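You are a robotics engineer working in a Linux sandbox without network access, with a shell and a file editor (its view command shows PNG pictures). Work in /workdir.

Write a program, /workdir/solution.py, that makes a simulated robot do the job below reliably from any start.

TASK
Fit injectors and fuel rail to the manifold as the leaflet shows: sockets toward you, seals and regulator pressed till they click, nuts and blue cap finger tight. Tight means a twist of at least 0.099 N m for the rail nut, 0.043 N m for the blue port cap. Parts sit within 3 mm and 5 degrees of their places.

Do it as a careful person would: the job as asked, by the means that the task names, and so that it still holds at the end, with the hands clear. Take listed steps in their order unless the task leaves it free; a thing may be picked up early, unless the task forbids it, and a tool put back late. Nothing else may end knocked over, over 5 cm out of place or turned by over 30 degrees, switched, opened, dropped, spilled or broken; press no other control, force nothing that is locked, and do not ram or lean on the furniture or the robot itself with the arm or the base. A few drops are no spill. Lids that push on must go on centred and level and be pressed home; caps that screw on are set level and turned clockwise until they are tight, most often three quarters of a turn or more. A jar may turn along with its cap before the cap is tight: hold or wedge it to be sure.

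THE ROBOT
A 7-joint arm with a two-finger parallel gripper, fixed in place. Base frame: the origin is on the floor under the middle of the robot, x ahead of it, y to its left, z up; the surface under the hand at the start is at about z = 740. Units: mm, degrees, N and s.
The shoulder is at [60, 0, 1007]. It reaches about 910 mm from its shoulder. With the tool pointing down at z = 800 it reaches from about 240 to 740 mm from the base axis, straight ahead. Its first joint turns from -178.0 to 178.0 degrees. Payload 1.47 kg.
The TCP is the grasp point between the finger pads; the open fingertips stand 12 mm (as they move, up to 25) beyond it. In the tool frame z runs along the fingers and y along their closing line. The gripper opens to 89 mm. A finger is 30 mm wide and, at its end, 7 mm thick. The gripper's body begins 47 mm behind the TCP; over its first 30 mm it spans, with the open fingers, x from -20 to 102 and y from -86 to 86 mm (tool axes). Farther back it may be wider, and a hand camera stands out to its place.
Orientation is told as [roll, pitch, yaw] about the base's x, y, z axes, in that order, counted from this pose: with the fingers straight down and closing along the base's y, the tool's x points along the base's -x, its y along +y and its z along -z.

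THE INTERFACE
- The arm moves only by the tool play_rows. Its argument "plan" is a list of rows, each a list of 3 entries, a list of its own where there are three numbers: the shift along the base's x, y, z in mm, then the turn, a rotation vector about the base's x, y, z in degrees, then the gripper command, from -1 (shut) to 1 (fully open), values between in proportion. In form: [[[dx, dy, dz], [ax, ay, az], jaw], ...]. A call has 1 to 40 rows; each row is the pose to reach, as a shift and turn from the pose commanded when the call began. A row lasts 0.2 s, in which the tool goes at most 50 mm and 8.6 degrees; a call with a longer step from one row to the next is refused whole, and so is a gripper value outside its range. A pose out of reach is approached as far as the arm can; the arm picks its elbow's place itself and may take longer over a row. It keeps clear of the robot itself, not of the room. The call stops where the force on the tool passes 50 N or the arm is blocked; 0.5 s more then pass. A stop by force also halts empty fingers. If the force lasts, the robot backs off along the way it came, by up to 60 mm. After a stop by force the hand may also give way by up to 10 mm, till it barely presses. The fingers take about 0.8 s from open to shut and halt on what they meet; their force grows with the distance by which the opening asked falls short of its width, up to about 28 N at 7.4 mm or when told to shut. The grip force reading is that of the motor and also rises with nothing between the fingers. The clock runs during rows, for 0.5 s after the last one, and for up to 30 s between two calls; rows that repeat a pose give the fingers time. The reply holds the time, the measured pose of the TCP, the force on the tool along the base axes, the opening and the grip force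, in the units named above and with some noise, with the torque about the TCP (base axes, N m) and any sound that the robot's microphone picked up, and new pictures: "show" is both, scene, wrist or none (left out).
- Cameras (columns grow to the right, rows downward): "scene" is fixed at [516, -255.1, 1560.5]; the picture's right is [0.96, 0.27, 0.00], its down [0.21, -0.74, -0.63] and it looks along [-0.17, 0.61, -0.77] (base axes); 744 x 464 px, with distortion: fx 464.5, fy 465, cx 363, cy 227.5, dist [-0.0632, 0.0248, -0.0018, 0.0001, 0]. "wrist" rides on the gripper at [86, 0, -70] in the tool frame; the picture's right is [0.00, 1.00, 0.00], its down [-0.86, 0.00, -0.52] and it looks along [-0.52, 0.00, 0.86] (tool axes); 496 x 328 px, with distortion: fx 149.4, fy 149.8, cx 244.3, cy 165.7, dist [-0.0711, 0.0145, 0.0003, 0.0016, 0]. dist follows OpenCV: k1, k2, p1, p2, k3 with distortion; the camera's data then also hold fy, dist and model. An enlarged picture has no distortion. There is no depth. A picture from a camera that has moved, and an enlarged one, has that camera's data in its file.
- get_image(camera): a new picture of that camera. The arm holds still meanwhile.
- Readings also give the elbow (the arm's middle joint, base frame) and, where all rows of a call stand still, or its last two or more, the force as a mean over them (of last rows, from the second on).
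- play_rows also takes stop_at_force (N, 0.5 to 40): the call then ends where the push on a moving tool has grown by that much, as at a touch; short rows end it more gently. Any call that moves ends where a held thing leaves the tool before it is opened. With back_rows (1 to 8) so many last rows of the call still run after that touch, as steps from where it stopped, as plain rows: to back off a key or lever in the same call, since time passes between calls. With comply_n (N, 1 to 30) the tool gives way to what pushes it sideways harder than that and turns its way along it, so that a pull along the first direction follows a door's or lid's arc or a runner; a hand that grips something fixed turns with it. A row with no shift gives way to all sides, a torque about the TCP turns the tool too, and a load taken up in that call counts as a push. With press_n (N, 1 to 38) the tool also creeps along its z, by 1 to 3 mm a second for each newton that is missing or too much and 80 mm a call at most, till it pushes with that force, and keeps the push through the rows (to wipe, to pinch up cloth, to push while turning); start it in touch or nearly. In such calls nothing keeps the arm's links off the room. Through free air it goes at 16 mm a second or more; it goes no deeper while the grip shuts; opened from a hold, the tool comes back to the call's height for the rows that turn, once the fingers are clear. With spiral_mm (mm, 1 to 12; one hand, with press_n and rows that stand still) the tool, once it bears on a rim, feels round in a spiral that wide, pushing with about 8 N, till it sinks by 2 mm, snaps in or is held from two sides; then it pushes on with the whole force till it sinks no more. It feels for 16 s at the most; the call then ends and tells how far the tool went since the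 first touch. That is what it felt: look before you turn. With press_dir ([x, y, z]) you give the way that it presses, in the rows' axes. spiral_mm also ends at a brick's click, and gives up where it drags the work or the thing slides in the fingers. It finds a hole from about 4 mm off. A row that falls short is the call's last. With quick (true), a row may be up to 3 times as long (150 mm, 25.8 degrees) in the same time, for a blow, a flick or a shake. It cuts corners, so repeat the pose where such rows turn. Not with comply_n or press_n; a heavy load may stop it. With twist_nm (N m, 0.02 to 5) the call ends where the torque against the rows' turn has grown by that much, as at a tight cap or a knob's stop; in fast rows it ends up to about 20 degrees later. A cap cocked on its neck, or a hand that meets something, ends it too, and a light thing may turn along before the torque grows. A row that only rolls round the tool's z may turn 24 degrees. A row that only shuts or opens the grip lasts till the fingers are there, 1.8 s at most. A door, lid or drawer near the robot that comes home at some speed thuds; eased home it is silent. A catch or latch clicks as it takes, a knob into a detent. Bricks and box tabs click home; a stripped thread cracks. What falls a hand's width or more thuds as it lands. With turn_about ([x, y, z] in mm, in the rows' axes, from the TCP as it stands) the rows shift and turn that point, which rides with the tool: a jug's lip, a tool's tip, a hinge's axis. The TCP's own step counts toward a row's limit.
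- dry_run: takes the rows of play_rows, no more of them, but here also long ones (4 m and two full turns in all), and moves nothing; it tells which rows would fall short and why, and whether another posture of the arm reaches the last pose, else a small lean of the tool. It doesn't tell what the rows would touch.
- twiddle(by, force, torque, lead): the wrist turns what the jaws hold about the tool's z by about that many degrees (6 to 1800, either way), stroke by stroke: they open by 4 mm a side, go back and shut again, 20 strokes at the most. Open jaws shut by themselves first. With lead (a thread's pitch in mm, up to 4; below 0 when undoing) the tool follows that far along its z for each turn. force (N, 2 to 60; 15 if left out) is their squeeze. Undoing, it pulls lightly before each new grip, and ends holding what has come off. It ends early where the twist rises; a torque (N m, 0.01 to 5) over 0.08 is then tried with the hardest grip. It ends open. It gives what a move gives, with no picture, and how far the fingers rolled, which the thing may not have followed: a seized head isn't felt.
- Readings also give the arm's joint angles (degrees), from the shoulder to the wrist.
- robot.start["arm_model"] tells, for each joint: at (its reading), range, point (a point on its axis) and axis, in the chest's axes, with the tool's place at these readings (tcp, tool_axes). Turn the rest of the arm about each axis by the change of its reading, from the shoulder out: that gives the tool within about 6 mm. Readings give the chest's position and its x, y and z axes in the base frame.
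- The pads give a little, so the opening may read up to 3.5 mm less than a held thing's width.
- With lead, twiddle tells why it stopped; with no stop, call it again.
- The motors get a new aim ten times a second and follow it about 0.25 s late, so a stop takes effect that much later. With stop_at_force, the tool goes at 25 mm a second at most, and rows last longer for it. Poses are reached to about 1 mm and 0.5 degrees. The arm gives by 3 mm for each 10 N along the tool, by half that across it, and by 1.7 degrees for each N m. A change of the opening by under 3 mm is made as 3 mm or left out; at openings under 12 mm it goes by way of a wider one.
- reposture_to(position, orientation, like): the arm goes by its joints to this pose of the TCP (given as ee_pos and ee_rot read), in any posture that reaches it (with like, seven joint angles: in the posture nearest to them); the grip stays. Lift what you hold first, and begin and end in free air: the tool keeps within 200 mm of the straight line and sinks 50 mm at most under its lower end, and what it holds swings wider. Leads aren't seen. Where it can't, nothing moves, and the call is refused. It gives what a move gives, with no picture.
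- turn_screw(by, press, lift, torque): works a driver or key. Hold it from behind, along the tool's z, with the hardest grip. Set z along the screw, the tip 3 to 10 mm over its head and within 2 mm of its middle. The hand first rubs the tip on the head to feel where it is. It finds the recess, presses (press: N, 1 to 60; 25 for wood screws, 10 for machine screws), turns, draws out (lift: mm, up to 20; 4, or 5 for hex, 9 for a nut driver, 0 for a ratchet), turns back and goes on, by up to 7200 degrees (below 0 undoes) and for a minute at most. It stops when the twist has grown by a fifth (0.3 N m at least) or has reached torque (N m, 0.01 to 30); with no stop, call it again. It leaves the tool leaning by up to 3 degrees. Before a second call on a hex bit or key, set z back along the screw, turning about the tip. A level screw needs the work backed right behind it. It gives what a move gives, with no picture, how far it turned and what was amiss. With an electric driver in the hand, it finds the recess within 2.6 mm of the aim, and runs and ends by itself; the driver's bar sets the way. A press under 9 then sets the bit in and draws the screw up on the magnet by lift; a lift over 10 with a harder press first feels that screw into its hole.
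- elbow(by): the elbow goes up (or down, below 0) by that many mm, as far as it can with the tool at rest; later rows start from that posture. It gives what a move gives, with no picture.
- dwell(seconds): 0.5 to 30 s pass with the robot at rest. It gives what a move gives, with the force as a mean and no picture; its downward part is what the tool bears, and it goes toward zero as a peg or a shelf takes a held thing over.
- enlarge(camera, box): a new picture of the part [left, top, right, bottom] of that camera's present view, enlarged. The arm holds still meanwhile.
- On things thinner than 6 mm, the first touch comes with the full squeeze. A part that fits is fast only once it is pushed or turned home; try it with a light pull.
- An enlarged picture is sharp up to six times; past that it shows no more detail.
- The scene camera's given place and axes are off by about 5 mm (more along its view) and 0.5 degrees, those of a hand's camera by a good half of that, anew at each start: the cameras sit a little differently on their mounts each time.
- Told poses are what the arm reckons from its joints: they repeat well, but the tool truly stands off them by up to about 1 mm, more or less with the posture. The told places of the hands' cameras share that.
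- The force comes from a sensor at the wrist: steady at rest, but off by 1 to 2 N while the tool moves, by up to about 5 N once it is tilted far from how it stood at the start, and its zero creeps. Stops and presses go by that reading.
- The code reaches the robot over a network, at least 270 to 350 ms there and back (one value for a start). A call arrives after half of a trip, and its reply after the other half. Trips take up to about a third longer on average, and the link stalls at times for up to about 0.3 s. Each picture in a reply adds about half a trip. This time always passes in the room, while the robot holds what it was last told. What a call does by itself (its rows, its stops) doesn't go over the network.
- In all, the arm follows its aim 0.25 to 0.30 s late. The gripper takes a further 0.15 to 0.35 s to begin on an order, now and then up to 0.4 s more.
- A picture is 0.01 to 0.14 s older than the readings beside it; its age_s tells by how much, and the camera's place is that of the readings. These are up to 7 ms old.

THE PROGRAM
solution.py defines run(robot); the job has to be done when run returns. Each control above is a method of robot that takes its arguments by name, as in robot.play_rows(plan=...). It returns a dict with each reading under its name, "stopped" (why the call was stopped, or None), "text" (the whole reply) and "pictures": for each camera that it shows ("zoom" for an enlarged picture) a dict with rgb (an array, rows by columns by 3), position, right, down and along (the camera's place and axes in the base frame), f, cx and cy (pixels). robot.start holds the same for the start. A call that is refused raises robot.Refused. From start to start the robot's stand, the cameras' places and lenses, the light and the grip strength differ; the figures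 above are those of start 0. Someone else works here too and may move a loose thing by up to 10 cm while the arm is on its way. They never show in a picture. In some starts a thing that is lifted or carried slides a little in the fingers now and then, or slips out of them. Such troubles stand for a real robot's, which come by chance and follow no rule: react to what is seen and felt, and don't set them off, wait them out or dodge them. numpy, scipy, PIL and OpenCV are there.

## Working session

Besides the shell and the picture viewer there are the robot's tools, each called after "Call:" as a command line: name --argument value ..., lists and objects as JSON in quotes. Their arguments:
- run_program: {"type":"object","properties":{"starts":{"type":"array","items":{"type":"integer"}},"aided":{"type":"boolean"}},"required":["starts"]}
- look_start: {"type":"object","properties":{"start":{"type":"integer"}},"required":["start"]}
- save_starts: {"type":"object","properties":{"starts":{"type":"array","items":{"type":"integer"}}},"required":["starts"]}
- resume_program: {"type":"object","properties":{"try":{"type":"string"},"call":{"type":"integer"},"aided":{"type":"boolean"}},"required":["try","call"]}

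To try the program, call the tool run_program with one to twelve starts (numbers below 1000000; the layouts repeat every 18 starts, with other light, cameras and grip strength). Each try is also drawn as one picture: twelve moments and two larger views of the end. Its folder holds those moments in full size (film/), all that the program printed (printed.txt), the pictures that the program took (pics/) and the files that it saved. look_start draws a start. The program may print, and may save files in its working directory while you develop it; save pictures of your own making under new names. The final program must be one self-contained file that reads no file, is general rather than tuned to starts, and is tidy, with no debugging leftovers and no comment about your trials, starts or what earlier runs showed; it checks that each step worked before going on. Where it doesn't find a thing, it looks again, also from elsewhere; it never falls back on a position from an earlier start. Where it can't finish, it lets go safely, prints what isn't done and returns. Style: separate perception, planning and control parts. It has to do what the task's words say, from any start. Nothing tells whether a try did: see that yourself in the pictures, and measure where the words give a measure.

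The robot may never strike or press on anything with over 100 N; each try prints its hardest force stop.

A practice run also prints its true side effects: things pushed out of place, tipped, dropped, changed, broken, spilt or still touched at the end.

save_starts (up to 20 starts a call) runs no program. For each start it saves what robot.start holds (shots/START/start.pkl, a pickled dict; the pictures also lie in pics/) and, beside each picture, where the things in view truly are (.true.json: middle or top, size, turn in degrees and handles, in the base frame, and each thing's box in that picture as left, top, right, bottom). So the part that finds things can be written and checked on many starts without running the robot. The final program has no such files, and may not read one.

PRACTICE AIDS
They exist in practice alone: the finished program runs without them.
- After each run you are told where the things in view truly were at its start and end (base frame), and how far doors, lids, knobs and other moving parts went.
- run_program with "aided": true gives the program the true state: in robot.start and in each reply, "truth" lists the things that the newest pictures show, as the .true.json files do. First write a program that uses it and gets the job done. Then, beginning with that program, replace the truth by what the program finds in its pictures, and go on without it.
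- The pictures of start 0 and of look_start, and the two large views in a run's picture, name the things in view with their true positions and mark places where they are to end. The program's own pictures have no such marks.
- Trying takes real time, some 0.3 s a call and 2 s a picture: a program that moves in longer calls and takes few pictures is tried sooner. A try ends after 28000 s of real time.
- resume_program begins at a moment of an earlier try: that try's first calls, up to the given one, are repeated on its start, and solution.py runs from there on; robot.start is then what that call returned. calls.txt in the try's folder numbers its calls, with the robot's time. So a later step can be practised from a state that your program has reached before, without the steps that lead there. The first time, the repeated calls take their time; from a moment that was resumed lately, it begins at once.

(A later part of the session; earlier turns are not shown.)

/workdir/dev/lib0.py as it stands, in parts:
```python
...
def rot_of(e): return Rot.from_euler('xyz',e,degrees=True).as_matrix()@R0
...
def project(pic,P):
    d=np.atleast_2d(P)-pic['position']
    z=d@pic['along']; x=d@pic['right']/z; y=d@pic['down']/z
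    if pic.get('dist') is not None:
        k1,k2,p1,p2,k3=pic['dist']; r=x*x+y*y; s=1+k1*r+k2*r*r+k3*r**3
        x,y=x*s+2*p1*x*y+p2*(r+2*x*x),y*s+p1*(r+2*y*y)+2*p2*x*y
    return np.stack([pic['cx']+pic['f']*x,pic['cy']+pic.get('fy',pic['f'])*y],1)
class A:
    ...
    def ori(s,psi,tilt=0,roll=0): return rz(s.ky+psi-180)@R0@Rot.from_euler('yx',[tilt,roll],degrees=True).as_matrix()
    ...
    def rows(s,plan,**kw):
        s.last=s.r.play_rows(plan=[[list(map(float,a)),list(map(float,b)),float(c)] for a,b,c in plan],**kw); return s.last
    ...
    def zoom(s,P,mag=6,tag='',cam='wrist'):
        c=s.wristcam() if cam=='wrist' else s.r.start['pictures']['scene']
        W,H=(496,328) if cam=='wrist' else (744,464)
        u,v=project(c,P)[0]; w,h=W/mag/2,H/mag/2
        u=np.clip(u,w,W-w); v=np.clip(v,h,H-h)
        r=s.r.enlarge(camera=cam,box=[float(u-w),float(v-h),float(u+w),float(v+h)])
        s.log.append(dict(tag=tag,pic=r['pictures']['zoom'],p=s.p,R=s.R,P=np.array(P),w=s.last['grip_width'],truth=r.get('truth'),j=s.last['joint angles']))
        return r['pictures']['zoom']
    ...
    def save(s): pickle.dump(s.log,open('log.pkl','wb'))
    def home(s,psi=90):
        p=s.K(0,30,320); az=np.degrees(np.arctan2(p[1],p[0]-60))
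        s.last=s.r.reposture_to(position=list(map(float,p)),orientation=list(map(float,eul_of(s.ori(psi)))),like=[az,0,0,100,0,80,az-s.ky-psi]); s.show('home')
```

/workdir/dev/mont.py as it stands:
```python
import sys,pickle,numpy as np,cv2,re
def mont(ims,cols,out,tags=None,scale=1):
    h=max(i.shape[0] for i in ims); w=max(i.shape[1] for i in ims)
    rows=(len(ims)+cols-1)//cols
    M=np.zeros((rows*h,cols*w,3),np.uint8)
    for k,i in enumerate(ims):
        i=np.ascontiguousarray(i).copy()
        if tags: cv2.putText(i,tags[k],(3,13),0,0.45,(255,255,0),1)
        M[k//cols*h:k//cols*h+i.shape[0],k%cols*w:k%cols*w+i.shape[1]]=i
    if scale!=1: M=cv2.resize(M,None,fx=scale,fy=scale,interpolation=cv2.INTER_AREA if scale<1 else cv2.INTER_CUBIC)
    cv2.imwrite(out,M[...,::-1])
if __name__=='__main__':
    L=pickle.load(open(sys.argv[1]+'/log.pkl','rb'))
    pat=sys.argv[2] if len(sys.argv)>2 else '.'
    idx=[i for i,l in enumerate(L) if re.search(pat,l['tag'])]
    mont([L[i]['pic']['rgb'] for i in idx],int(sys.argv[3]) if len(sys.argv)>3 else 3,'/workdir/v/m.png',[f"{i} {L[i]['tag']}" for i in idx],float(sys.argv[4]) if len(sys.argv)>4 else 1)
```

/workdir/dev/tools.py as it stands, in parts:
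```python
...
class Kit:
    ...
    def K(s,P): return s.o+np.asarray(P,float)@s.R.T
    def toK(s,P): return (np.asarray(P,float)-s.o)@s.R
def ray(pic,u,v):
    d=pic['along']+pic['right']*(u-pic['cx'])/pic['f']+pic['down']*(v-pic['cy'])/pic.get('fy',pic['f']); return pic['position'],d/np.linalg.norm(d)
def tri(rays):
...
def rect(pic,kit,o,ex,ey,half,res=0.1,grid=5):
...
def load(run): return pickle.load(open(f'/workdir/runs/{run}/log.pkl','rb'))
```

View /workdir/v/m.png

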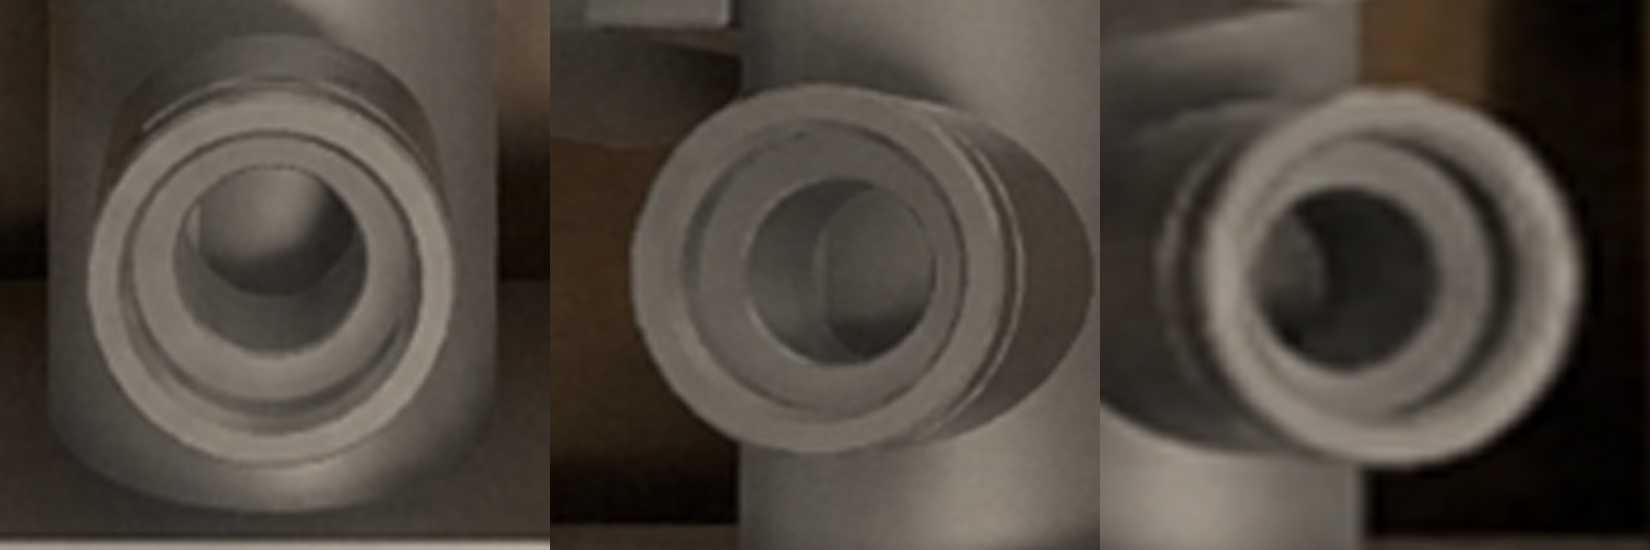

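```bash
cd /workdir; cat >> dev/tools.py <<'E'
def axes(pic): return np.array([pic['right'],pic['down'],pic['along']])
def corr(pic,m):
    """m: 3 shift (cam axes) + 3 rotvec deg (cam axes) (+ f scale)"""
    A=axes(pic); q=dict(pic); q['position']=pic['position']+m[:3]@A
    B=Rot.from_rotvec(m[3:6],degrees=True).as_matrix().T@A
    q['right'],q['down'],q['along']=B
    if len(m)>6: q['f']=pic['f']*(1+m[6])
    return q
def grads(pic,s=0.8):
    if '_g' not in pic:
        im=np.sqrt(pic['rgb'].astype(np.float32)+4)*16
        im=cv2.GaussianBlur(im,(0,0),s)
        pic['_g']=(cv2.Sobel(im,cv2.CV_32F,1,0,ksize=1)/2,cv2.Sobel(im,cv2.CV_32F,0,1,ksize=1)/2)
    return pic['_g']
def ringpts(pic,c,r,z,kind='all',n=72):
    a=np.arange(n)*2*np.pi/n; e=np.stack([np.cos(a),np.sin(a),0*a],1)
    P=np.array(c)+[0,0,z]+r*e; T=np.stack([-e[:,1],e[:,0],0*a],1)
    v=pic['position']-c; v=v[:2]/np.linalg.norm(v[:2]); f=e[:,:2]@v
    m={'all':f>-2,'near':f>0.1,'far':f<-0.1}[kind]
    return P[m],T[m]
def edge_at(pic,uv,n):
    gx,gy=grads(pic); sh=uv.shape[:-1]; u=uv.reshape(-1,sh[-1],2).astype(np.float32)
    a=cv2.remap(gx,u[...,0],u[...,1],cv2.INTER_LINEAR).reshape(*sh,3); b=cv2.remap(gy,u[...,0],u[...,1],cv2.INTER_LINEAR).reshape(*sh,3)
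    d=a*n[...,:1]+b*n[...,1:]; t=-a*n[...,1:]+b*n[...,:1]
    return np.sqrt((d**2).sum(-1)),np.sqrt((t**2).sum(-1))
def normals(pic,P,T):
    uv=project(pic,P); t=project(pic,P+0.05*T)-uv; t/=np.linalg.norm(t,axis=1)[:,None]; return uv,np.stack([t[:,1],-t[:,0]],1)
def search(pic,P,T,reach=4,step=0.2):
    uv,n=normals(pic,P,T); jx=project(pic,P+[1,0,0])-uv; jy=project(pic,P+[0,1,0])-uv
    g=np.arange(-reach,reach+1e-6,step); D=np.stack(np.meshgrid(g,g),-1).reshape(-1,2)
    U=uv+D[:,:1,None]*jx+D[:,1:,None]*jy
    d,t=edge_at(pic,U,n); e=np.maximum(d-t,0); s=(e/(e+4)).mean(1); i=s.argmax()
    return np.array([*D[i],0]),s[i]
def snap(pic,P,T,reach=2.5,thr=1.5):
    uv,n=normals(pic,P,T); o=np.arange(-reach,reach+1e-6,0.25)
    d,t=edge_at(pic,uv+o[:,None,None]*n,n); i=d.argmax(0); k=np.arange(len(P)); ok=(i>0)&(i<len(o)-1)&(d[i,k]>thr)&(d[i,k]>1.5*t[i,k])
    w=np.maximum(d-0.6*d[i,k],0)*(np.abs(o[:,None]-o[i])<1.6); off=(w*o[:,None]).sum(0)/(w.sum(0)+1e-9)
    return uv+off[:,None]*n,n,ok
def locate(pic,c,rings,reach=4):
    c=np.array(c,float)
    mk=lambda c:[np.concatenate(x) for x in zip(*[ringpts(pic,c,*r) for r in rings])]
    d,s=search(pic,*mk(c),reach); c=c+d
    for it in range(2):
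        P,T=mk(c); E,n,ok=snap(pic,P,T,2.5-it*.5)
        r=least_squares(lambda x:((project(pic,P+[*x,0])-E)*n).sum(1)[ok],[0,0],loss='cauchy',f_scale=0.4); c=c+[*r.x,0]
    return c,s,ok.mean(),np.median(np.abs(r.fun))
def draw(pic,c,rings,up=2,half=None):
    im=cv2.resize(pic['rgb'],None,fx=up,fy=up,interpolation=cv2.INTER_CUBIC)
    im=np.clip((im/255.)**0.7*300,0,255).astype(np.uint8)
    for r in rings:
        for u in project(pic,ringpts(pic,c,*r,n=48)[0]): cv2.circle(im,tuple(int(round(x)) for x in (u+.5)*up-.5),1,(0,255,0),-1)
    if half:
        u=((project(pic,np.array(c)+[0,0,np.mean([r[1] for r in rings])])[0]+.5)*up).astype(int); im=np.pad(im,((half,half),(half,half),(0,0))); im=im[u[1]:u[1]+2*half,u[0]:u[0]+2*half]
    return im
E
cat > an.py <<'E'
from dev.tools import *
L=load('004_start0'); k=Kit(342,233,-61)
obs=[]
seat=[(14.7,0),(12,0)]
for i,l in enumerate(L):
    if l['pic'].get('dist') is not None: continue
    for j,x in enumerate((-126,-42,42,126)):
        P=k.K([x,77.3,64]); u=project(l['pic'],P)[0]
        if 40<u[0]<456 and 40<u[1]<284:
            c,s,f,e=locate(l['pic'],P,seat,3)
            if f>0.6 and e<0.3: obs.append((i,j,project(l['pic'],c)[0]))
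            print(i,l['tag'],j,k.toK(c),round(s,2),round(f,2),round(e,2))
def res(x):
    return np.concatenate([(project(corr(L[i]['pic'],x[:6]),k.K(x[6+3*j:9+3*j]))[0]-u)*200/L[i]['pic']['f'] for i,j,u in obs]+[x[:3]*0.01])
r=least_squares(res,np.r_[np.zeros(6),np.array([[x,77.3,64] for x in (-126,-42,42,126)]).ravel()],loss='soft_l1',f_scale=.2)
print(r.x[:6],r.x[6:].reshape(-1,3)); print(r.fun.round(2))
E
python3 an.py
```

```text
2 seat-120_90 0 [-126.06   77.45   64.  ] 0.76 0.99 0.34
3 stud-120_90 0 [-126.07   77.83   64.  ] 0.8 0.97 0.25
3 stud-120_90 1 [-42.07  77.47  64.  ] 0.86 0.99 0.25
3 stud-120_90 2 [41.77 77.27 64.  ] 0.85 0.81 0.32
4 seat-40_90 1 [-42.37  77.03  64.  ] 0.77 0.95 0.29
5 seat40_90 2 [41.61 76.59 64.  ] 0.81 0.98 0.33
6 seat120_90 3 [125.26  76.25  64.  ] 0.82 0.97 0.41
7 stud120_90 1 [-42.88  76.81  64.  ] 0.82 0.9 0.39
7 stud120_90 2 [41.26 76.66 64.  ] 0.8 0.97 0.31
7 stud120_90 3 [125.25  76.42  64.  ] 0.85 1.0 0.27
9 seat-120_0 0 [-126.24   78.23   64.  ] 0.66 0.85 0.37
10 stud-120_0 0 [-126.11   78.26   64.  ] 0.76 1.0 0.26
10 stud-120_0 1 [-42.42  78.08  64.  ] 0.84 1.0 0.26
11 seat-40_0 1 [-42.54  77.81  64.  ] 0.66 0.81 0.37
12 seat40_0 2 [41.29 77.46 64.  ] 0.7 0.9 0.35
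13 seat120_0 3 [124.94  77.63  64.  ] 0.68 0.86 0.41
14 stud120_0 0 [-128.85   78.36   64.  ] 0.81 0.82 0.37
14 stud120_0 1 [-43.9   77.88  64.  ] 0.84 0.7 0.26
14 stud120_0 2 [40.86 77.91 64.  ] 0.82 0.82 0.44
16 seat-120_180 0 [-124.97   77.65   64.  ] 0.81 0.97 0.42
17 stud-120_180 1 [-41.07  77.26  64.  ] 0.84 0.88 0.45
17 stud-120_180 2 [44.07 76.83 64.  ] 0.86 0.74 0.33
17 stud-120_180 3 [126.53  76.28  64.  ] 0.81 0.79 0.47
18 seat-40_180 1 [-41.46  77.35  64.  ] 0.81 0.99 0.41
19 seat40_180 2 [42.4  77.12 64.  ] 0.8 0.93 0.42
20 seat120_180 3 [126.42  76.98  64.  ] 0.76 0.93 0.36
21 stud120_180 2 [42.44 77.16 64.  ] 0.83 1.0 0.34
21 stud120_180 3 [126.12  76.9   64.  ] 0.8 0.99 0.28
[-1.8  -0.73  0.23 -0.1   0.49  0.36] [[-125.89   78.08   63.68]
 [ -42.18   77.83   65.05]
 [  30.95   70.22   64.06]
 [ 125.4    77.06   64.77]]
[ 0.   -0.   -0.02  0.01  0.    0.    0.01  0.02  0.    0.   -0.01 -0.01 -0.    0.    0.01 -0.02 -0.02 -0.01  0.  ]
```

```bash
cd /workdir; cat > an.py <<'E'
from dev.tools import *
L=load('004_start0'); L2=load('005_start0'); k=Kit(342,233,-61)
obs=[]
seat=[(14.7,0),(12,0)]
pts=[[x,77.3,64] for x in (-126,-42,42,126)]
for i,l in enumerate(L):
    if l['pic'].get('dist') is not None: continue
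    for j,x in enumerate((-126,-42,42,126)):
        P=k.K([x,77.3,64]); u=project(l['pic'],P)[0]
        if 40<u[0]<456 and 40<u[1]<284:
            c,s,f,e=locate(l['pic'],P,seat,3)
            if f>0.85: obs.append((i,j,project(l['pic'],c)[0],c))
def res(x):
    return np.concatenate([(project(corr(L[i]['pic'],x[:6]),k.K(x[6+3*j:9+3*j]))[0]-u)*200/L[i]['pic']['f'] for i,j,u,c in obs]+[x[:3]*0.01])
r=least_squares(res,np.r_[np.zeros(6),np.ravel(pts)],loss='soft_l1',f_scale=.2)
print(r.x[:6],r.x[6:].reshape(-1,3)); print(r.fun.round(2))
print(np.sqrt(np.diag(np.linalg.inv(r.jac.T@r.jac)))*.1)
m=r.x[:6]; np.save('dev/m0.npy',m); A=np.array([[0,1,0],[-.8562,0,-.5167],[-.5167,0,.8562]]); print('tool shift',m[:3]@A)
S=r.x[6:].reshape(-1,3)
for ring in [(14.7,0),(12,0),(7.6,-3.5),(11.2,-3.5,'far')]:
    D=[]
    for i,j,u,c in obs:
        pic=corr(L[i]['pic'],m); c=k.K(S[j]); P,T=ringpts(pic,c,*ring); E,n,ok=snap(pic,P,T,2.5); D.append((pic,c,P[ok],E[ok],n[ok]))
    def f(x): return np.concatenate([((project(pic,c+(P-c-[0,0,ring[1]])*x[0]/ring[0]+[0,0,x[1]])-E)*n).sum(1) for pic,c,P,E,n in D])
    q=least_squares(f,ring[:2],loss='cauchy',f_scale=.3); print(ring,q.x,np.median(abs(q.fun)))
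E
python3 an.py
```

```text
[-0.16 -1.67  2.59  0.1   0.11  0.1 ] [[-125.66   78.01   60.86]
 [ -41.96   77.69   61.08]
 [  41.91   77.37   61.2 ]
 [ 125.56   77.2    61.48]]
[ 0.08 -0.06  0.1   0.28 -0.19  0.21  0.08 -0.06 -0.01 -0.13 -0.   -0.18 -0.02 -0.03  0.07  0.04  0.01 -0.03 -0.06  0.04  0.04 -0.03 -0.22  0.03  0.11  0.09  0.05 -0.19  0.13 -0.04  0.03  0.07 -0.05
  0.13 -0.06 -0.06 -0.15 -0.11  0.01  0.19 -0.   -0.02  0.03]
[0.39 3.73 6.2  0.19 0.1  0.04 0.07 0.07 7.26 0.07 0.05 7.28 0.06 0.07 7.32 0.06 0.06 7.27]
tool shift [ 0.09 -0.16  3.08]
(14.7, 0) [14.65  0.25] 0.24701591296389974
(12, 0) [12.15  0.24] 0.32287610113935905
(7.6, -3.5) [ 7.73 -3.96] 0.33244753496638146
(11.2, -3.5, 'far') [11.18 -3.34] 0.36838611657532333
```

```bash
cd /workdir; cat > an.py <<'E'
from dev.tools import *
np.set_printoptions(precision=3)
for run in ('004_start0','005_start0'):
  for l in load(run)[::3]:
    p=l['pic']; print(l['tag'],(p['position']-l['p'])@l['R'],(axes(p)@l['R']).ravel(),p['f'],p['cx'],p['cy'])
for s in range(8):
    st=pickle.load(open(f'shots/{s}/start.pkl','rb')); p=st['pictures']['wrist']; R=rot_of(st['ee_rot'])
    print(s,(p['position']-st['ee_pos'])@R,(axes(p)@R).ravel())
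E
python3 an.py
```

```text
home [ 85.638  -0.739 -69.797] [ 0.003  1.    -0.001 -0.856  0.002 -0.516 -0.516  0.002  0.856] 149.4 244.3 165.7
stud-120_90 [ 85.813  -0.383 -70.299] [ 0.001  1.    -0.    -0.857  0.001 -0.516 -0.516  0.001  0.857] 346.3 146.2 221.7
seat120_90 [ 85.746  -1.121 -69.707] [ 0.001  1.    -0.002 -0.856  0.    -0.517 -0.517  0.002  0.856] 579.3 251.0 238.6
seat-120_0 [ 86.477   0.461 -69.403] [-0.     1.    -0.001 -0.856 -0.001 -0.518 -0.518  0.     0.856] 578.7 247.0 242.2
seat40_0 [ 85.939   0.497 -69.951] [ 0.002  1.    -0.001 -0.856  0.001 -0.517 -0.517  0.002  0.856] 579.3 247.7 238.3
c180 [ 86.677  -0.19  -69.501] [-0.001  1.     0.    -0.856 -0.001 -0.518 -0.518 -0.001  0.856] 149.4 244.3 165.7
seat-40_180 [ 86.949  -0.51  -69.5  ] [-0.     1.     0.    -0.856  0.    -0.517 -0.518 -0.     0.856] 578.7 249.5 242.2
stud120_180 [ 86.935  -0.471 -69.548] [ 0.     1.     0.    -0.855  0.    -0.518 -0.518 -0.     0.855] 346.7 166.7 246.7
nut [ 85.838   0.186 -69.65 ] [ 0.001  1.    -0.    -0.856  0.001 -0.517 -0.517  0.001  0.856] 875.0 76.3 132.9
spacer [ 85.799   0.05  -69.75 ] [ 0.001  1.    -0.    -0.856  0.001 -0.517 -0.517  0.001  0.856] 703.9 577.5 111.5
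nut [ 85.659  -0.439 -69.699] [-0.     1.    -0.001 -0.855 -0.    -0.518 -0.518  0.001  0.855] 808.2 455.2 601.9
reg [ 85.707  -0.526 -69.698] [-0.     1.    -0.001 -0.855 -0.    -0.518 -0.518  0.001  0.855] 392.3 144.6 474.1
fing60 [ 85.9     0.414 -70.199] [ 0.     1.     0.    -0.857  0.    -0.516 -0.516 -0.     0.857] 350.1 249.2 67.2
fing30 [ 85.915   0.564 -69.648] [ 0.001  1.     0.    -0.856  0.001 -0.516 -0.516  0.     0.856] 721.7 248.5 -24.3
fing13 [ 85.74    0.465 -69.548] [ 0.     1.     0.001 -0.857  0.001 -0.516 -0.516 -0.     0.857] 721.7 248.5 -24.3
seal [ 86.773  -0.167 -70.103] [-0.002  1.     0.    -0.856 -0.002 -0.516 -0.516 -0.001  0.856] 818.0 2.2 572.8
inj [ 85.86   -0.818 -69.702] [ 0.     1.     0.    -0.856  0.    -0.516 -0.516 -0.     0.856] 581.1 248.9 181.8
port [ 85.702  -0.427 -69.449] [ 0.002  1.    -0.001 -0.856  0.001 -0.517 -0.517  0.002  0.856] 829.8 -271.8 60.9
0 [ 86.801   0.127 -69.6  ] [-0.     1.     0.001 -0.856  0.    -0.517 -0.517 -0.001  0.856]
1 [ 85.6   0.6 -69.7] [ 0.     1.     0.002 -0.856  0.001 -0.516 -0.517 -0.002  0.856]
2 [ 85.6     0.679 -69.301] [ 0.     1.     0.001 -0.855  0.001 -0.519 -0.519 -0.001  0.855]
3 [ 85.9  -0.7 -69.6] [ 0.001  1.     0.001 -0.857  0.001 -0.516 -0.516  0.     0.857]
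4 [ 86.901   0.248 -69.6  ] [ 0.001  1.     0.001 -0.855  0.001 -0.518 -0.519 -0.     0.855]
5 [ 87.2   0.7 -69.5] [-0.001  1.    -0.001 -0.856 -0.001 -0.517 -0.517  0.     0.856]
6 [ 85.5  -0.5 -69.7] [-0.001  1.    -0.001 -0.855 -0.001 -0.518 -0.518 -0.     0.855]
7 [ 85.9     0.679 -69.401] [ 0.     1.     0.    -0.855  0.001 -0.518 -0.518 -0.     0.855]
```

```bash
cd /workdir; cat > an.py <<'E'
from dev.tools import *
L=load('004_start0'); k=Kit(342,233,-61)
obs=[]
seat=[(14.65,0),(12.15,0)]
pts=[[x,77.3,64] for x in (-126,-42,42,126)]
for i,l in enumerate(L):
    if l['pic'].get('dist') is not None: continue
    for j,x in enumerate((-126,-42,42,126)):
        P=k.K([x,77.3,64]); u=project(l['pic'],P)[0]
        if 40<u[0]<456 and 40<u[1]<284:
            c,s,f,e=locate(l['pic'],P,seat,3)
            if f>0.85: obs.append((i,j,project(l['pic'],c)[0],c))
A=np.array([[0,1,0],[-.8562,0,-.5167],[-.5167,0,.8562]])
for l in L:
    Rt=axes(l['pic']).T@A
    l['d']=l['p']+Rt@[86,0,-70]-l['pic']['position']
    print(l['tag'],k.toK(l['p']).round(),l['d']@k.R,l['j'])
for w in (-1,-.5,0,.5,1,2):
  def pc(i): q=dict(L[i]['pic']); q['position']=q['position']+w*L[i]['d']; return q
  def res(x):
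    return np.concatenate([(project(corr(pc(i),x[:6]),k.K(x[6+3*j:9+3*j]))[0]-u)*200/L[i]['pic']['f'] for i,j,u,c in obs]+[x[:3]*0.01])
  r=least_squares(res,np.r_[np.zeros(6),np.ravel(pts)],loss='soft_l1',f_scale=.2)
  print(w,r.fun.std(),r.x[:3]@A,r.x[3:6],r.x[6:])
E
python3 an.py
```

```text
home [  0.  30. 320.] [0.41 0.34 0.24] [40.3, -16.0, -1.5, 115.9, -0.2, 80.2, 9.8]
c90 [ -0.  59. 240.] [0.33 0.21 0.47] [39.5, -9.7, -1.2, 122.9, -0.5, 66.7, 9.5]
seat-120_90 [-120.   75.  189.] [ 0.52  0.13 -0.14] [45.3, 2.1, 7.1, 118.6, -0.2, 59.3, 23.5]
stud-120_90 [-120.   75.  189.] [ 0.31  0.13 -0.23] [45.3, 2.1, 7.1, 118.6, -0.2, 59.3, 23.5]
seat-40_90 [-40.  75. 191.] [0.85 0.21 0.36] [40.1, -2.9, 2.7, 124.1, 0.2, 58.7, 13.7]
seat40_90 [ 40.  75. 190.] [0.74 0.21 0.31] [34.9, -5.1, -2.3, 126.6, -0.2, 58.4, 3.8]
seat120_90 [120.  75. 190.] [0.9  0.29 0.27] [29.8, -4.6, -7.5, 126.0, -1.1, 58.5, -6.2]
stud120_90 [120.  75. 190.] [0.92 0.29 0.27] [29.8, -4.6, -7.5, 126.0, -1.1, 58.5, -6.2]
c0 [ -0.  60. 239.] [0.14 0.55 0.19] [30.1, -9.6, 7.6, 122.9, 1.2, 66.5, 97.9]
seat-120_0 [-121.   75.  190.] [-0.39  0.47  0.49] [36.2, 2.1, 16.3, 118.5, -0.5, 59.3, 113.8]
stud-120_0 [-121.   75.  190.] [-0.47  0.53  0.39] [36.2, 2.1, 16.3, 118.5, -0.5, 59.3, 113.8]
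seat-40_0 [-39.  75. 190.] [ 0.3   0.88 -0.49] [31.0, -2.5, 11.5, 123.6, 0.7, 59.3, 103.3]
seat40_0 [ 40.  75. 190.] [0.07 0.72 0.05] [26.1, -5.1, 6.4, 126.4, 0.6, 58.6, 93.3]
seat120_0 [119.  75. 191.] [0.18 0.37 0.31] [21.0, -4.7, 1.0, 126.1, 0.4, 58.5, 82.8]
stud120_0 [119.  75. 191.] [0.18 0.36 0.3 ] [21.0, -4.7, 1.0, 126.1, 0.4, 58.5, 82.8]
c180 [ -0.  60. 240.] [0.61 0.33 0.41] [37.8, -9.5, 0.3, 122.8, 0.0, 66.5, -80.9]
seat-120_180 [-121.   75.  189.] [0.23 0.59 0.18] [43.8, 2.1, 8.6, 118.5, -0.4, 59.4, -66.3]
stud-120_180 [-121.   75.  189.] [0.15 0.65 0.08] [43.8, 2.1, 8.6, 118.5, -0.4, 59.4, -66.3]
seat-40_180 [-39.  75. 191.] [0.87 0.53 0.41] [38.6, -2.8, 4.1, 123.9, 0.3, 58.8, -76.5]
seat40_180 [ 40.  75. 190.] [1.09 0.69 0.04] [33.6, -4.9, -1.0, 126.5, 0.0, 58.5, -86.3]
seat120_180 [120.  74. 190.] [0.79 0.48 0.38] [28.5, -4.7, -6.3, 126.2, -0.5, 58.5, -96.5]
stud120_180 [120.  74. 190.] [0.79 0.48 0.27] [28.5, -4.7, -6.3, 126.2, -0.5, 58.5, -96.5]
-1 0.18714505581864285 [10.62  0.36 37.42] [-3.25  0.02 -0.04] [-125.91   77.35   32.5   -42.18   77.09   31.96   41.4    76.69   32.76  125.     76.75   33.36]
-0.5 0.137243563163835 [ 7.66  0.23 19.82] [-2.26  0.03  0.  ] [-125.81   77.64   48.38  -42.09   77.37   48.07   41.66   76.99   48.64  125.28   76.96   49.03]
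0 0.11172033272019097 [3.94 0.12 4.99] [-1.05  0.04  0.05] [-125.71   77.94   61.08  -41.98   77.64   60.99   41.89   77.3    61.35  125.57   77.16   61.54]
0.5 0.1157082272715846 [ -1.96  -0.14 -10.57] [0.8  0.08 0.13] [-125.62   78.23   73.5   -41.79   77.93   73.62   42.1    77.62   73.88  125.84   77.36   73.81]
1 0.14053930018949692 [-18.67  -0.3  -39.4 ] [5.65 0.09 0.19] [-125.46   78.47   95.83  -41.54   78.18   96.     42.3    77.95   96.55  126.04   77.55   95.95]
2 0.23859763313244955 [-28.57   0.07 -85.85] [ 8.54 -0.04  0.23] [-125.34   78.98  138.8   -40.91   78.54  138.55   42.78   78.61  140.4   126.6    77.95  138.49]
```

```bash
cd /workdir; cat > dev/e3.py <<'E'
AX=np.array([[0,1,0],[-.8562,0,-.5167],[-.5167,0,.8562]])
def run(robot):
    a=A(robot); a.home(); Z=np.zeros(3)
    cp=a.K(0,30,320); cR=a.ori(90)
    def seg(p,R,step,hold=0):
        nonlocal cp,cR
        d=p-cp; w=Rot.from_matrix(R@cR.T).as_rotvec(degrees=True); n=int(max(1,np.ceil(np.linalg.norm(d)/step-1e-6),np.ceil(np.linalg.norm(w)/8)))
        a.rows([(d*(i+1)/n,w*(i+1)/n,1) for i in range(n)]+[(d,w,1)]*hold); cp,cR=p,R
    def err(tag):
        e0=a.p-cp; a.last=robot.dwell(seconds=.5)
        print(tag,e0,a.p-cp,Rot.from_matrix(a.R@cR.T).as_rotvec(degrees=True))
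    err('home')
    for x,psi in ((-200,90),(-100,180),(0,90),(120,0),(220,0)):
        seg(a.K(x,20,260),a.ori(psi),40); err('far')
        for step,n in ((20,1),(5,2),(3,3),(2,3),(1.7,1),(1,4),(.5,8)):
            seg(cp-[0,0,step*n],cR,step); err(f'  {step}x{n}')
    for x,psi,tilt,roll in ((-42,0,0,0),(-42,0,25,0),(-42,0,-20,0),(-42,90,0,0),(-42,90,25,0),(-42,90,-15,0),(-42,90,0,25),(-42,90,0,-25),(-42,180,0,0),(-42,180,25,0),(126,180,0,0),(126,90,0,0),(126,0,0,0),(-126,0,0,0),(-126,90,0,0),(-126,180,0,0)):
        R=a.ori(psi,tilt,roll); S=a.K(x,77.5,61)
        seg(S-R@[25,0,150],R,40); a.last=robot.dwell(seconds=1)
        pic=a.zoom(S,6,f'seat{x}_{psi}_{tilt}_{roll}')
        Rt=np.array([pic['right'],pic['down'],pic['along']]).T@AX
        print(x,psi,tilt,roll,a.toK(a.p),'d base',a.p+Rt@[86,0,-70]-pic['position'],'tool',(pic['position']-a.p)@Rt,Rot.from_matrix(Rt@a.R.T).as_rotvec(degrees=True))
    a.save()
E
cat dev/lib0.py dev/e3.py > solution.py
```

```text
(no output)
```

Call:
run_program --starts '[0]' --aided true

```text
start 0: the program ran to its end; ended at 206 s after 130 calls; force stops 0; side effects: none; picture: runs/006_start0/film.png
truly, at the start (base frame, mm): yellow injector middle [233.0, 475.0, 790.0], turned -61.0 degrees; yellow injector middle [277.0, 499.0, 790.0], turned -61.0 degrees; yellow injector middle [321.0, 524.0, 790.0], turned -61.0 degrees; yellow injector middle [365.0, 548.0, 790.0], turned -61.0 degrees; rail spacer middle [553.0, 116.0, 769.0], turned -61.0 degrees; rail spacer middle [597.0, 140.0, 769.0], turned -61.0 degrees; red fuel rail middle [342.0, 233.0, 777.0], turned -61.0 degrees; black injector seal middle [267.0, 429.0, 760.0], turned -61.0 degrees; black injector seal middle [311.0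, 453.0, 760.0], turned -61.0 degrees; black injector seal middle [354.0, 477.0, 760.0], turned -61.0 degrees; black injector seal middle [398.0, 501.0, 760.0], turned -61.0 degrees; rail nut middle [467.0, 66.0, 759.0], turned -61.0 degrees; rail nut middle [511.0, 90.0, 759.0], turned -61.0 degrees; pressure regulator middle [603.0, 78.0, 780.0], turned -61.0 degrees; blue port cap middle [522.0, 38.0, 761.0], turned -61.0 degrees
truly, at the end (base frame, mm): yellow injector middle [233.0, 475.0, 790.0], turned -61.0 degrees; yellow injector middle [277.0, 499.0, 790.0], turned -61.0 degrees; yellow injector middle [321.0, 524.0, 790.0], turned -61.0 degrees; yellow injector middle [365.0, 548.0, 790.0], turned -61.0 degrees; rail spacer middle [553.0, 116.0, 769.0], turned -61.0 degrees; rail spacer middle [597.0, 140.0, 769.0], turned -61.0 degrees; red fuel rail middle [342.0, 233.0, 777.0], turned -61.0 degrees; black injector seal middle [267.0, 429.0, 760.0], turned -61.0 degrees; black injector seal middle [311.0, 453.0, 760.0], turned -61.0 degrees; black injector seal middle [354.0, 477.0, 760.0], turned -61.0 degrees; black injector seal middle [398.0, 501.0, 760.0], turned -61.0 degrees; rail nut middle [467.0, 66.0, 759.0], turned -61.0 degrees; rail nut middle [511.0, 90.0, 759.0], turned -61.0 degrees; pressure regulator middle [603.0, 78.0, 780.0], turned -61.0 degrees; blue port cap middle [522.0, 38.0, 761.0], turned -61.0 degrees; inlet manifold middle [437.0, 286.0, 830.0], turned -61.0 degrees
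0.04 -0.1 ] [ 0.05 -0.09  0.  ]
  1.7x1 [ 0.43 -0.04 -0.5 ] [ 0.53 -0.04 -0.3 ] [ 0.05 -0.09  0.  ]
  1x4 [ 0.13 -0.14 -0.4 ] [ 0.23 -0.14 -0.2 ] [ 0.05 -0.09  0.  ]
  0.5x8 [ 0.33  0.06 -0.5 ] [ 0.33 -0.04 -0.4 ] [ 0.05 -0.09  0.  ]
far [-0.15 -0.68  0.5 ] [-0.45 -0.28  0.2 ] [ 0.05 -0.09  0.  ]
  20x1 [ 0.05 -0.28 -0.3 ] [-0.05 -0.38 -0.1 ] [ 0.05 -0.09  0.  ]
  5x2 [ 0.15 -0.38 -0.5 ] [ 0.25 -0.38 -0.4 ] [ 0.05 -0.09  0.  ]
  3x3 [ 0.45 -0.18 -0.6 ] [ 0.45 -0.18 -0.3 ] [ 0.05 -0.09  0.  ]
  2x3 [ 0.05 -0.28 -0.6 ] [ 0.15 -0.28 -0.3 ] [ 0.05 -0.09  0.  ]
  1.7x1 [-0.25 -0.28  0.5 ] [-0.15 -0.28  0.7 ] [ 0.05 -0.09  0.  ]
  1x4 [-0.35 -0.08  0.1 ] [-0.35 -0.08  0.2 ] [ 0.05 -0.09  0.  ]
  0.5x8 [ 0.15 -0.08 -0.4 ] [ 0.15 -0.08 -0.4 ] [ 0.05 -0.09  0.  ]
-42 0 0 0 [-66.36  77.26 210.4 ] d base [0.69 0.12 0.25] tool [ 85.78   0.66 -69.75] [-0.06  0.03  0.05]
-42 0 25 0 [-127.94   77.55  186.7 ] d base [0.42 0.24 0.37] tool [ 85.85   0.49 -69.67] [0.02 0.01 0.07]
-42 0 -20 0 [-13.97  77.72 210.6 ] d base [0.91 0.18 0.2 ] tool [ 85.8    0.88 -69.73] [-0.01 -0.03  0.01]
-42 90 0 0 [-41.84  53.03 211.2 ] d base [ 0.57 -0.17  0.33] tool [ 85.59  -0.42 -69.67] [-0.07 -0.02  0.06]
-42 90 25 0 [-41.74  -8.88 186.5 ] d base [0.35 0.1  0.06] tool [ 85.65  -0.08 -70.08] [-0.    0.04  0.05]
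-42 90 -15 0 [-42.05  92.25 212.2 ] d base [0.78 0.3  0.27] tool [ 85.29  -0.13 -69.53] [ 0.02  0.03 -0.01]
-42 90 0 25 [ 21.35  52.54 197.5 ] d base [0.46 0.15 0.4 ] tool [ 85.52   0.09 -69.59] [-0.02  0.06  0.07]
-42 90 0 -25 [-105.21   52.15  196.9 ] d base [ 0.32 -0.01  0.65] tool [ 85.74  -0.43 -69.47] [-0.06 -0.03  0.04]
-42 180 0 0 [-16.84  77.71 211.1 ] d base [0.86 0.08 0.07] tool [ 86.36  -0.78 -69.95] [-0.05  0.04 -0.01]
-42 180 25 0 [ 44.15  78.2  186.6 ] d base [ 0.87  0.05 -0.14] tool [ 86.42  -0.77 -69.99] [-0.04 -0.03 -0.04]
126 180 0 0 [151.14  77.32 211.4 ] d base [ 0.79 -0.08  0.14] tool [ 86.45  -0.65 -69.85] [-0.04 -0.07  0.  ]
126 90 0 0 [125.85  52.12 211.4 ] d base [ 0.45 -0.09  0.19] tool [ 85.64  -0.3  -69.8 ] [-0.06 -0.03  0.05]
126 0 0 0 [101.45  77.2  211.1 ] d base [ 0.59 -0.15  0.43] tool [ 85.58   0.44 -69.57] [0.04 0.03 0.06]
-126 0 0 0 [-150.39   77.07  211.3 ] d base [0.42 0.34 0.43] tool [ 86.1    0.52 -69.57] [-0.    0.03  0.04]
-126 90 0 0 [-125.31   52.19  210.7 ] d base [0.56 0.12 0.17] tool [ 85.45  -0.16 -69.83] [-0.11  0.    0.02]
-126 180 0 0 [-100.8    78.05  211.1 ] d base [0.68 0.18 0.28] tool [ 86.18  -0.68 -69.72] [-0.01 -0.01  0.  ]
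```

```bash
cd /workdir; head -42 runs/006_start0/printed.txt | cut -c1-150
```

```text
home t 3.0 K [ -0.15  30.04 320.2 ] rot [-0.2, -0.1, -151.1] F [0.0, 0.0, 0.2] T [-0.02, 0.0, -0.01] w 88.8 0.1 stop None | joint angles: [40.3, -16.1
home [-0.04  0.16  0.2 ] [-0.04  0.26  0.1 ] [ 0.13  0.18 -0.  ]
far [-0.33  0.38 -0.5 ] [-0.23 -0.42 -0.2 ] [ 0.04  0.14 -0.  ]
  20x1 [ 0.17 -0.12  0.1 ] [ 0.17 -0.12  0.1 ] [ 0.04  0.14 -0.  ]
  5x2 [ 0.27  0.38 -0.7 ] [ 0.37  0.38 -0.4 ] [ 0.04  0.14 -0.  ]
  3x3 [-0.33  0.38  0.4 ] [-0.33  0.38  0.5 ] [ 0.04  0.14 -0.  ]
  2x3 [-0.33 -0.02 -0.3 ] [-0.33  0.08 -0.1 ] [ 0.04  0.14 -0.  ]
  1.7x1 [-0.03  0.18  0.4 ] [-0.03  0.18  0.5 ] [ 0.04  0.14 -0.  ]
  1x4 [-0.23  0.18 -0.1 ] [-0.13  0.28  0.1 ] [ 0.04  0.14 -0.  ]
  0.5x8 [-0.23  0.08 -0.2 ] [-0.23  0.08 -0.1 ] [ 0.04  0.14 -0.  ]
far [-0.41 -0.16  0.  ] [-0.41  0.04  0.  ] [0. 0. 0.]
  20x1 [0.09 0.34 0.2 ] [-0.11  0.14  0.1 ] [0. 0. 0.]
  5x2 [-0.21  0.34 -0.2 ] [-0.21  0.34  0.1 ] [0. 0. 0.]
  3x3 [-0.01 -0.06  0.1 ] [-0.11  0.14  0.3 ] [0. 0. 0.]
  2x3 [-0.01  0.24 -0.3 ] [-0.11  0.24 -0.1 ] [0. 0. 0.]
  1.7x1 [-0.01  0.14  0.5 ] [-0.01  0.14  0.5 ] [0. 0. 0.]
  1x4 [0.09 0.14 0.1 ] [0.09 0.14 0.3 ] [0. 0. 0.]
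  0.5x8 [0.19 0.34 0.  ] [0.19 0.34 0.1 ] [0. 0. 0.]
far [-0.49 -0.2   0.2 ] [-0.39 -0.1   0.1 ] [ 0.05 -0.09 -0.  ]
  20x1 [ 0.21  0.4  -0.1 ] [0.11 0.3  0.1 ] [ 0.1  -0.17 -0.  ]
  5x2 [-0.09  0.2   0.2 ] [0.01 0.1  0.3 ] [ 0.1  -0.17 -0.  ]
  3x3 [-0.49  0.1  -0.4 ] [-0.29  0.2   0.  ] [ 0.1  -0.17 -0.  ]
  2x3 [-0.09  0.3   0.2 ] [-0.09  0.3   0.4 ] [ 0.1  -0.17 -0.  ]
  1.7x1 [-0.09  0.1  -0.2 ] [-0.09  0.1   0.  ] [ 0.1  -0.17 -0.  ]
  1x4 [-0.39  0.    0.4 ] [-0.29  0.1   0.6 ] [ 0.1  -0.17 -0.  ]
  0.5x8 [-0.59  0.1   0.2 ] [-0.59  0.1   0.3 ] [ 0.1  -0.17 -0.  ]
far [ 0.03  0.06 -0.1 ] [ 0.03  0.16 -0.1 ] [ 0.05 -0.09  0.  ]
  20x1 [-0.87 -0.14  0.  ] [-0.77 -0.14  0.4 ] [ 0.05 -0.09  0.  ]
  5x2 [ 0.13  0.06 -0.3 ] [0.23 0.06 0.  ] [ 0.05 -0.09  0.  ]
  3x3 [ 0.33 -0.14 -0.7 ] [ 0.23 -0.14 -0.2 ] [ 0.05 -0.09  0.  ]
  2x3 [ 0.53  0.06 -0.3 ] [ 0.53 -0.04 -0.1 ] [ 0.05 -0.09  0.  ]
  1.7x1 [ 0.43 -0.04 -0.5 ] [ 0.53 -0.04 -0.3 ] [ 0.05 -0.09  0.  ]
  1x4 [ 0.13 -0.14 -0.4 ] [ 0.23 -0.14 -0.2 ] [ 0.05 -0.09  0.  ]
  0.5x8 [ 0.33  0.06 -0.5 ] [ 0.33 -0.04 -0.4 ] [ 0.05 -0.09  0.  ]
far [-0.15 -0.68  0.5 ] [-0.45 -0.28  0.2 ] [ 0.05 -0.09  0.  ]
  20x1 [ 0.05 -0.28 -0.3 ] [-0.05 -0.38 -0.1 ] [ 0.05 -0.09  0.  ]
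  5x2 [ 0.15 -0.38 -0.5 ] [ 0.25 -0.38 -0.4 ] [ 0.05 -0.09  0.  ]
  3x3 [ 0.45 -0.18 -0.6 ] [ 0.45 -0.18 -0.3 ] [ 0.05 -0.09  0.  ]
  2x3 [ 0.05 -0.28 -0.6 ] [ 0.15 -0.28 -0.3 ] [ 0.05 -0.09  0.  ]
  1.7x1 [-0.25 -0.28  0.5 ] [-0.15 -0.28  0.7 ] [ 0.05 -0.09  0.  ]
  1x4 [-0.35 -0.08  0.1 ] [-0.35 -0.08  0.2 ] [ 0.05 -0.09  0.  ]
  0.5x8 [ 0.15 -0.08 -0.4 ] [ 0.15 -0.08 -0.4 ] [ 0.05 -0.09  0.  ]
```

```bash
cd /workdir; cat > an.py <<'E'
from dev.tools import *
L=load('006_start0'); k=Kit(342,233,-61)
obs=[]
seat=[(14.65,0),(12.15,0)]
xs=[-126,-42,126]
for i,l in enumerate(L):
    j=xs.index(int(l['tag'][4:].split('_')[0]))
    P=k.K([xs[j],77.5,64])
    c,s,f,e=locate(l['pic'],P,seat,3); print(l['tag'],k.toK(c),round(s,2),round(f,2),round(e,2))
    if f>0.7: obs.append((i,j,project(l['pic'],c)[0],c))
A=np.array([[0,1,0],[-.8562,0,-.5167],[-.5167,0,.8562]])
for l in L:
    Rt=axes(l['pic']).T@A
    l['d']=l['p']+Rt@[86,0,-70]-l['pic']['position']
for w in (-1,0,.5,1,2):
  def pc(i): q=dict(L[i]['pic']); q['position']=q['position']+w*L[i]['d']; return q
  def res(x):
    return np.concatenate([(project(corr(pc(i),x[:6]),k.K(x[6+3*j:9+3*j]))[0]-u)*220/L[i]['pic']['f'] for i,j,u,c in obs]+[x[:3]*0.05,x[3:6]*0.4])
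  r=least_squares(res,np.r_[np.zeros(6),np.ravel([[x,77.5,62] for x in xs])],loss='soft_l1',f_scale=.2)
  print(w,r.fun.std(),r.x[:3]@A,r.x[3:6],r.x[6:])
  if w==0: print(r.fun); np.save('dev/m0.npy',r.x[:6])
mont([draw(L[i]['pic'],c,seat,1,90) for i,j,u,c in obs],8,'v/m.png')
E
python3 an.py
```

```text
seat-42_0_0_0 [-42.81  77.89  64.  ] 0.71 0.96 0.4
seat-42_0_25_0 [-43.61  78.08  64.  ] 0.87 1.0 0.12
seat-42_0_-20_0 [-42.37  77.63  64.  ] 0.63 0.78 0.32
seat-42_90_0_0 [-42.17  76.85  64.  ] 0.76 1.0 0.35
seat-42_90_25_0 [-42.11  75.62  64.  ] 0.8 1.0 0.16
seat-42_90_-15_0 [-42.24  77.02  64.  ] 0.85 0.94 0.26
seat-42_90_0_25 [-41.45  76.38  64.  ] 0.76 0.84 0.29
seat-42_90_0_-25 [-43.2   77.07  64.  ] 0.74 0.88 0.13
seat-42_180_0_0 [-41.1   77.05  64.  ] 0.81 0.99 0.27
seat-42_180_25_0 [-40.19  77.08  64.  ] 0.86 1.0 0.18
seat126_180_0_0 [126.53  76.7   64.  ] 0.81 0.99 0.34
seat126_90_0_0 [125.5   76.11  64.  ] 0.81 0.99 0.29
seat126_0_0_0 [124.75  77.49  64.  ] 0.72 0.95 0.34
seat-126_0_0_0 [-126.29   78.1    64.  ] 0.76 0.97 0.25
seat-126_90_0_0 [-125.79   76.82   64.  ] 0.76 0.99 0.37
seat-126_180_0_0 [-124.63   77.38   64.  ] 0.81 0.99 0.25
-1 0.21278412701860283 [ 1.09  0.37 -0.24] [ 0.06 -0.    0.04] [-125.5    77.09   61.81  -42.12   76.81   62.02  125.33   76.57   62.27]
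0 0.11548554749973836 [1.07 0.3  0.18] [0.08 0.   0.04] [-125.45   77.73   61.95  -41.9    77.49   62.08  125.7    77.07   62.18]
[ 0.06 -0.03  0.25  0.   -0.21 -0.13 -0.09  0.25 -0.15 -0.16 -0.01 -0.    0.05 -0.22  0.01  0.38  0.08  0.09  0.06 -0.    0.02  0.09 -0.15 -0.05  0.07 -0.04  0.03  0.01 -0.02 -0.04 -0.01  0.03  0.01
 -0.05 -0.02  0.03  0.    0.02]
0.5 0.10103306696884172 [1.17 0.26 0.01] [0.08 0.01 0.03] [-125.43   78.05   62.04  -41.79   77.84   62.11  125.88   77.33   62.15]
1 0.12316757268151207 [ 1.43  0.23 -0.57] [0.08 0.02 0.01] [-125.4    78.37   62.06  -41.68   78.17   62.13  126.06   77.59   62.03]
2 0.22028112283254547 [ 2.22  0.19 -2.62] [ 0.08  0.03 -0.03] [-125.35   79.02   62.06  -41.46   78.82   62.11  126.4    78.11   61.75]
```

View /workdir/v/m.png

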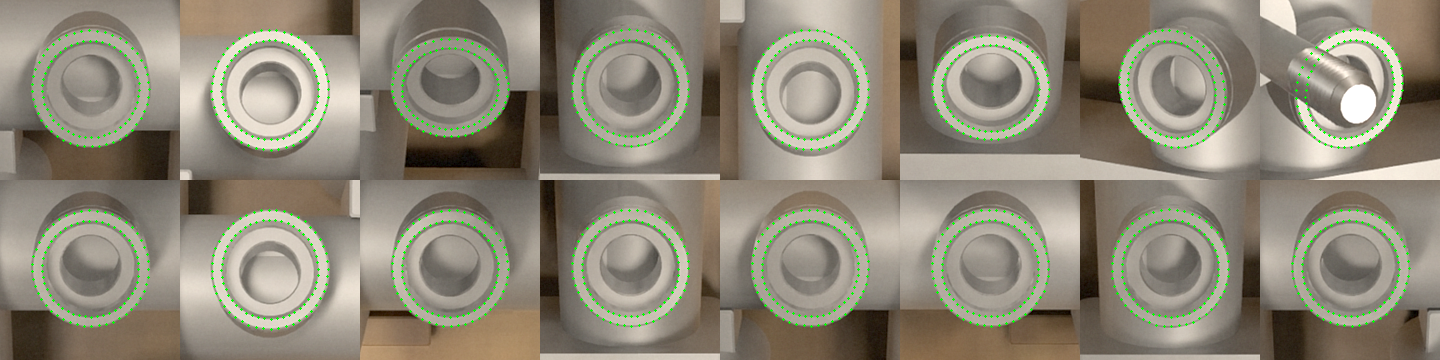

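```bash
cd /workdir; cat > an.py <<'E'
from dev.tools import *
L4=load('004_start0');L=load('005_start0'); k=Kit(342,233,-61); m=np.load('dev/m0.npy')
for l in L+L4: l['pic']=corr(l['pic'],m)
def T(name,LL,*obs):
    X,e=tri([ray(LL[i]['pic'],u%496,v%(328 if LL is L4 else 324)) for i,u,v in obs]); print(name,k.toK(X),np.round(e,2))
T('stud',L4,(2,1419,213),(4,38,542),(9,597,842))
T('stud',L4,(5,962,544),(6,1069,546),(12,99,1132))
T('post',L4,(2,1374,131),(4,90,460),(9,634,758))
T('ear',L4,(2,1319,261),(4,155,592),(9,907,701))
T('ear',L4,(5,839,592),(6,1162,592),(12,415,1008),(13,885,1198))
T('port',L,(20,251,213),(27,1761,521),(29,741,836))
T('inj',L,(23,1736,122),(24,248,540),(26,1243,542),(28,242,869))
T('seal',L,(21,731,181),(25,744,498),(26,1403,446),(24,247,574))
T('nut',L,(0,259,185),(5,743,511))
T('nut',L,(1,753,184),(6,1239,509))
T('cap',L,(2,1247,188),(7,1737,507))
T('spacer',L,(3,1717,212),(8,220,698))
ims=[]
def V(LL,i,c,half,res=0.12):
    pic=LL[i]['pic']; v=k.toK(pic['position'])-c; v[2]=0; v/=np.linalg.norm(v); ex=np.array([-v[1],v[0],0])
    im=rect(pic,k,np.array(c),ex,[0,0,1],half,res,grid=0); return im
def H(LL,i,c,half,res=0.08): return np.clip((rect(LL[i]['pic'],k,c,[1,0,0],[0,1,0],half,res,grid=5)/255.)**.7*300,0,255).astype(np.uint8)
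ims=[H(L,20,[-136,-13,35],20),H(L,10,[136,-13,38],20),H(L4,5,[84,8,35],20),H(L,24,[-264.5,22,50],20),H(L,25,[-207.5,29.5,12],20),H(L,0,[207,28.7,11],20),H(L,2,[257.7,63.3,15],20),H(L,3,[205,128.7,30],20)]
mont(ims,4,'v/m.png')
E
python3 an.py
```

```text
stud [-83.72 104.3  154.25] [0.74 0.57 0.49]
stud [ 84.13 103.49 154.5 ] [0.63 0.44 0.5 ]
post [-83.23 104.27 106.  ] [0.32 1.55 1.31]
ear [-83.76  12.77  33.45] [0.51 0.79 0.51]
ear [83.7  11.71 33.28] [0.36 0.8  0.5  0.05]
port [-135.65  -12.75   47.42] [0.61 0.63 0.3 ]
inj [-264.02   28.67   71.33] [0.36 0.32 0.44 0.44]
seal [-206.8    28.59   10.93] [0.79 0.63 0.21 0.38]
nut [206.35  26.67  12.13] [0.47 0.47]
nut [206.4   77.02  12.31] [0.34 0.34]
cap [257.72  61.92  14.64] [0.43 0.43]
spacer [204.96 127.72  30.87] [0.1 0.1]
```

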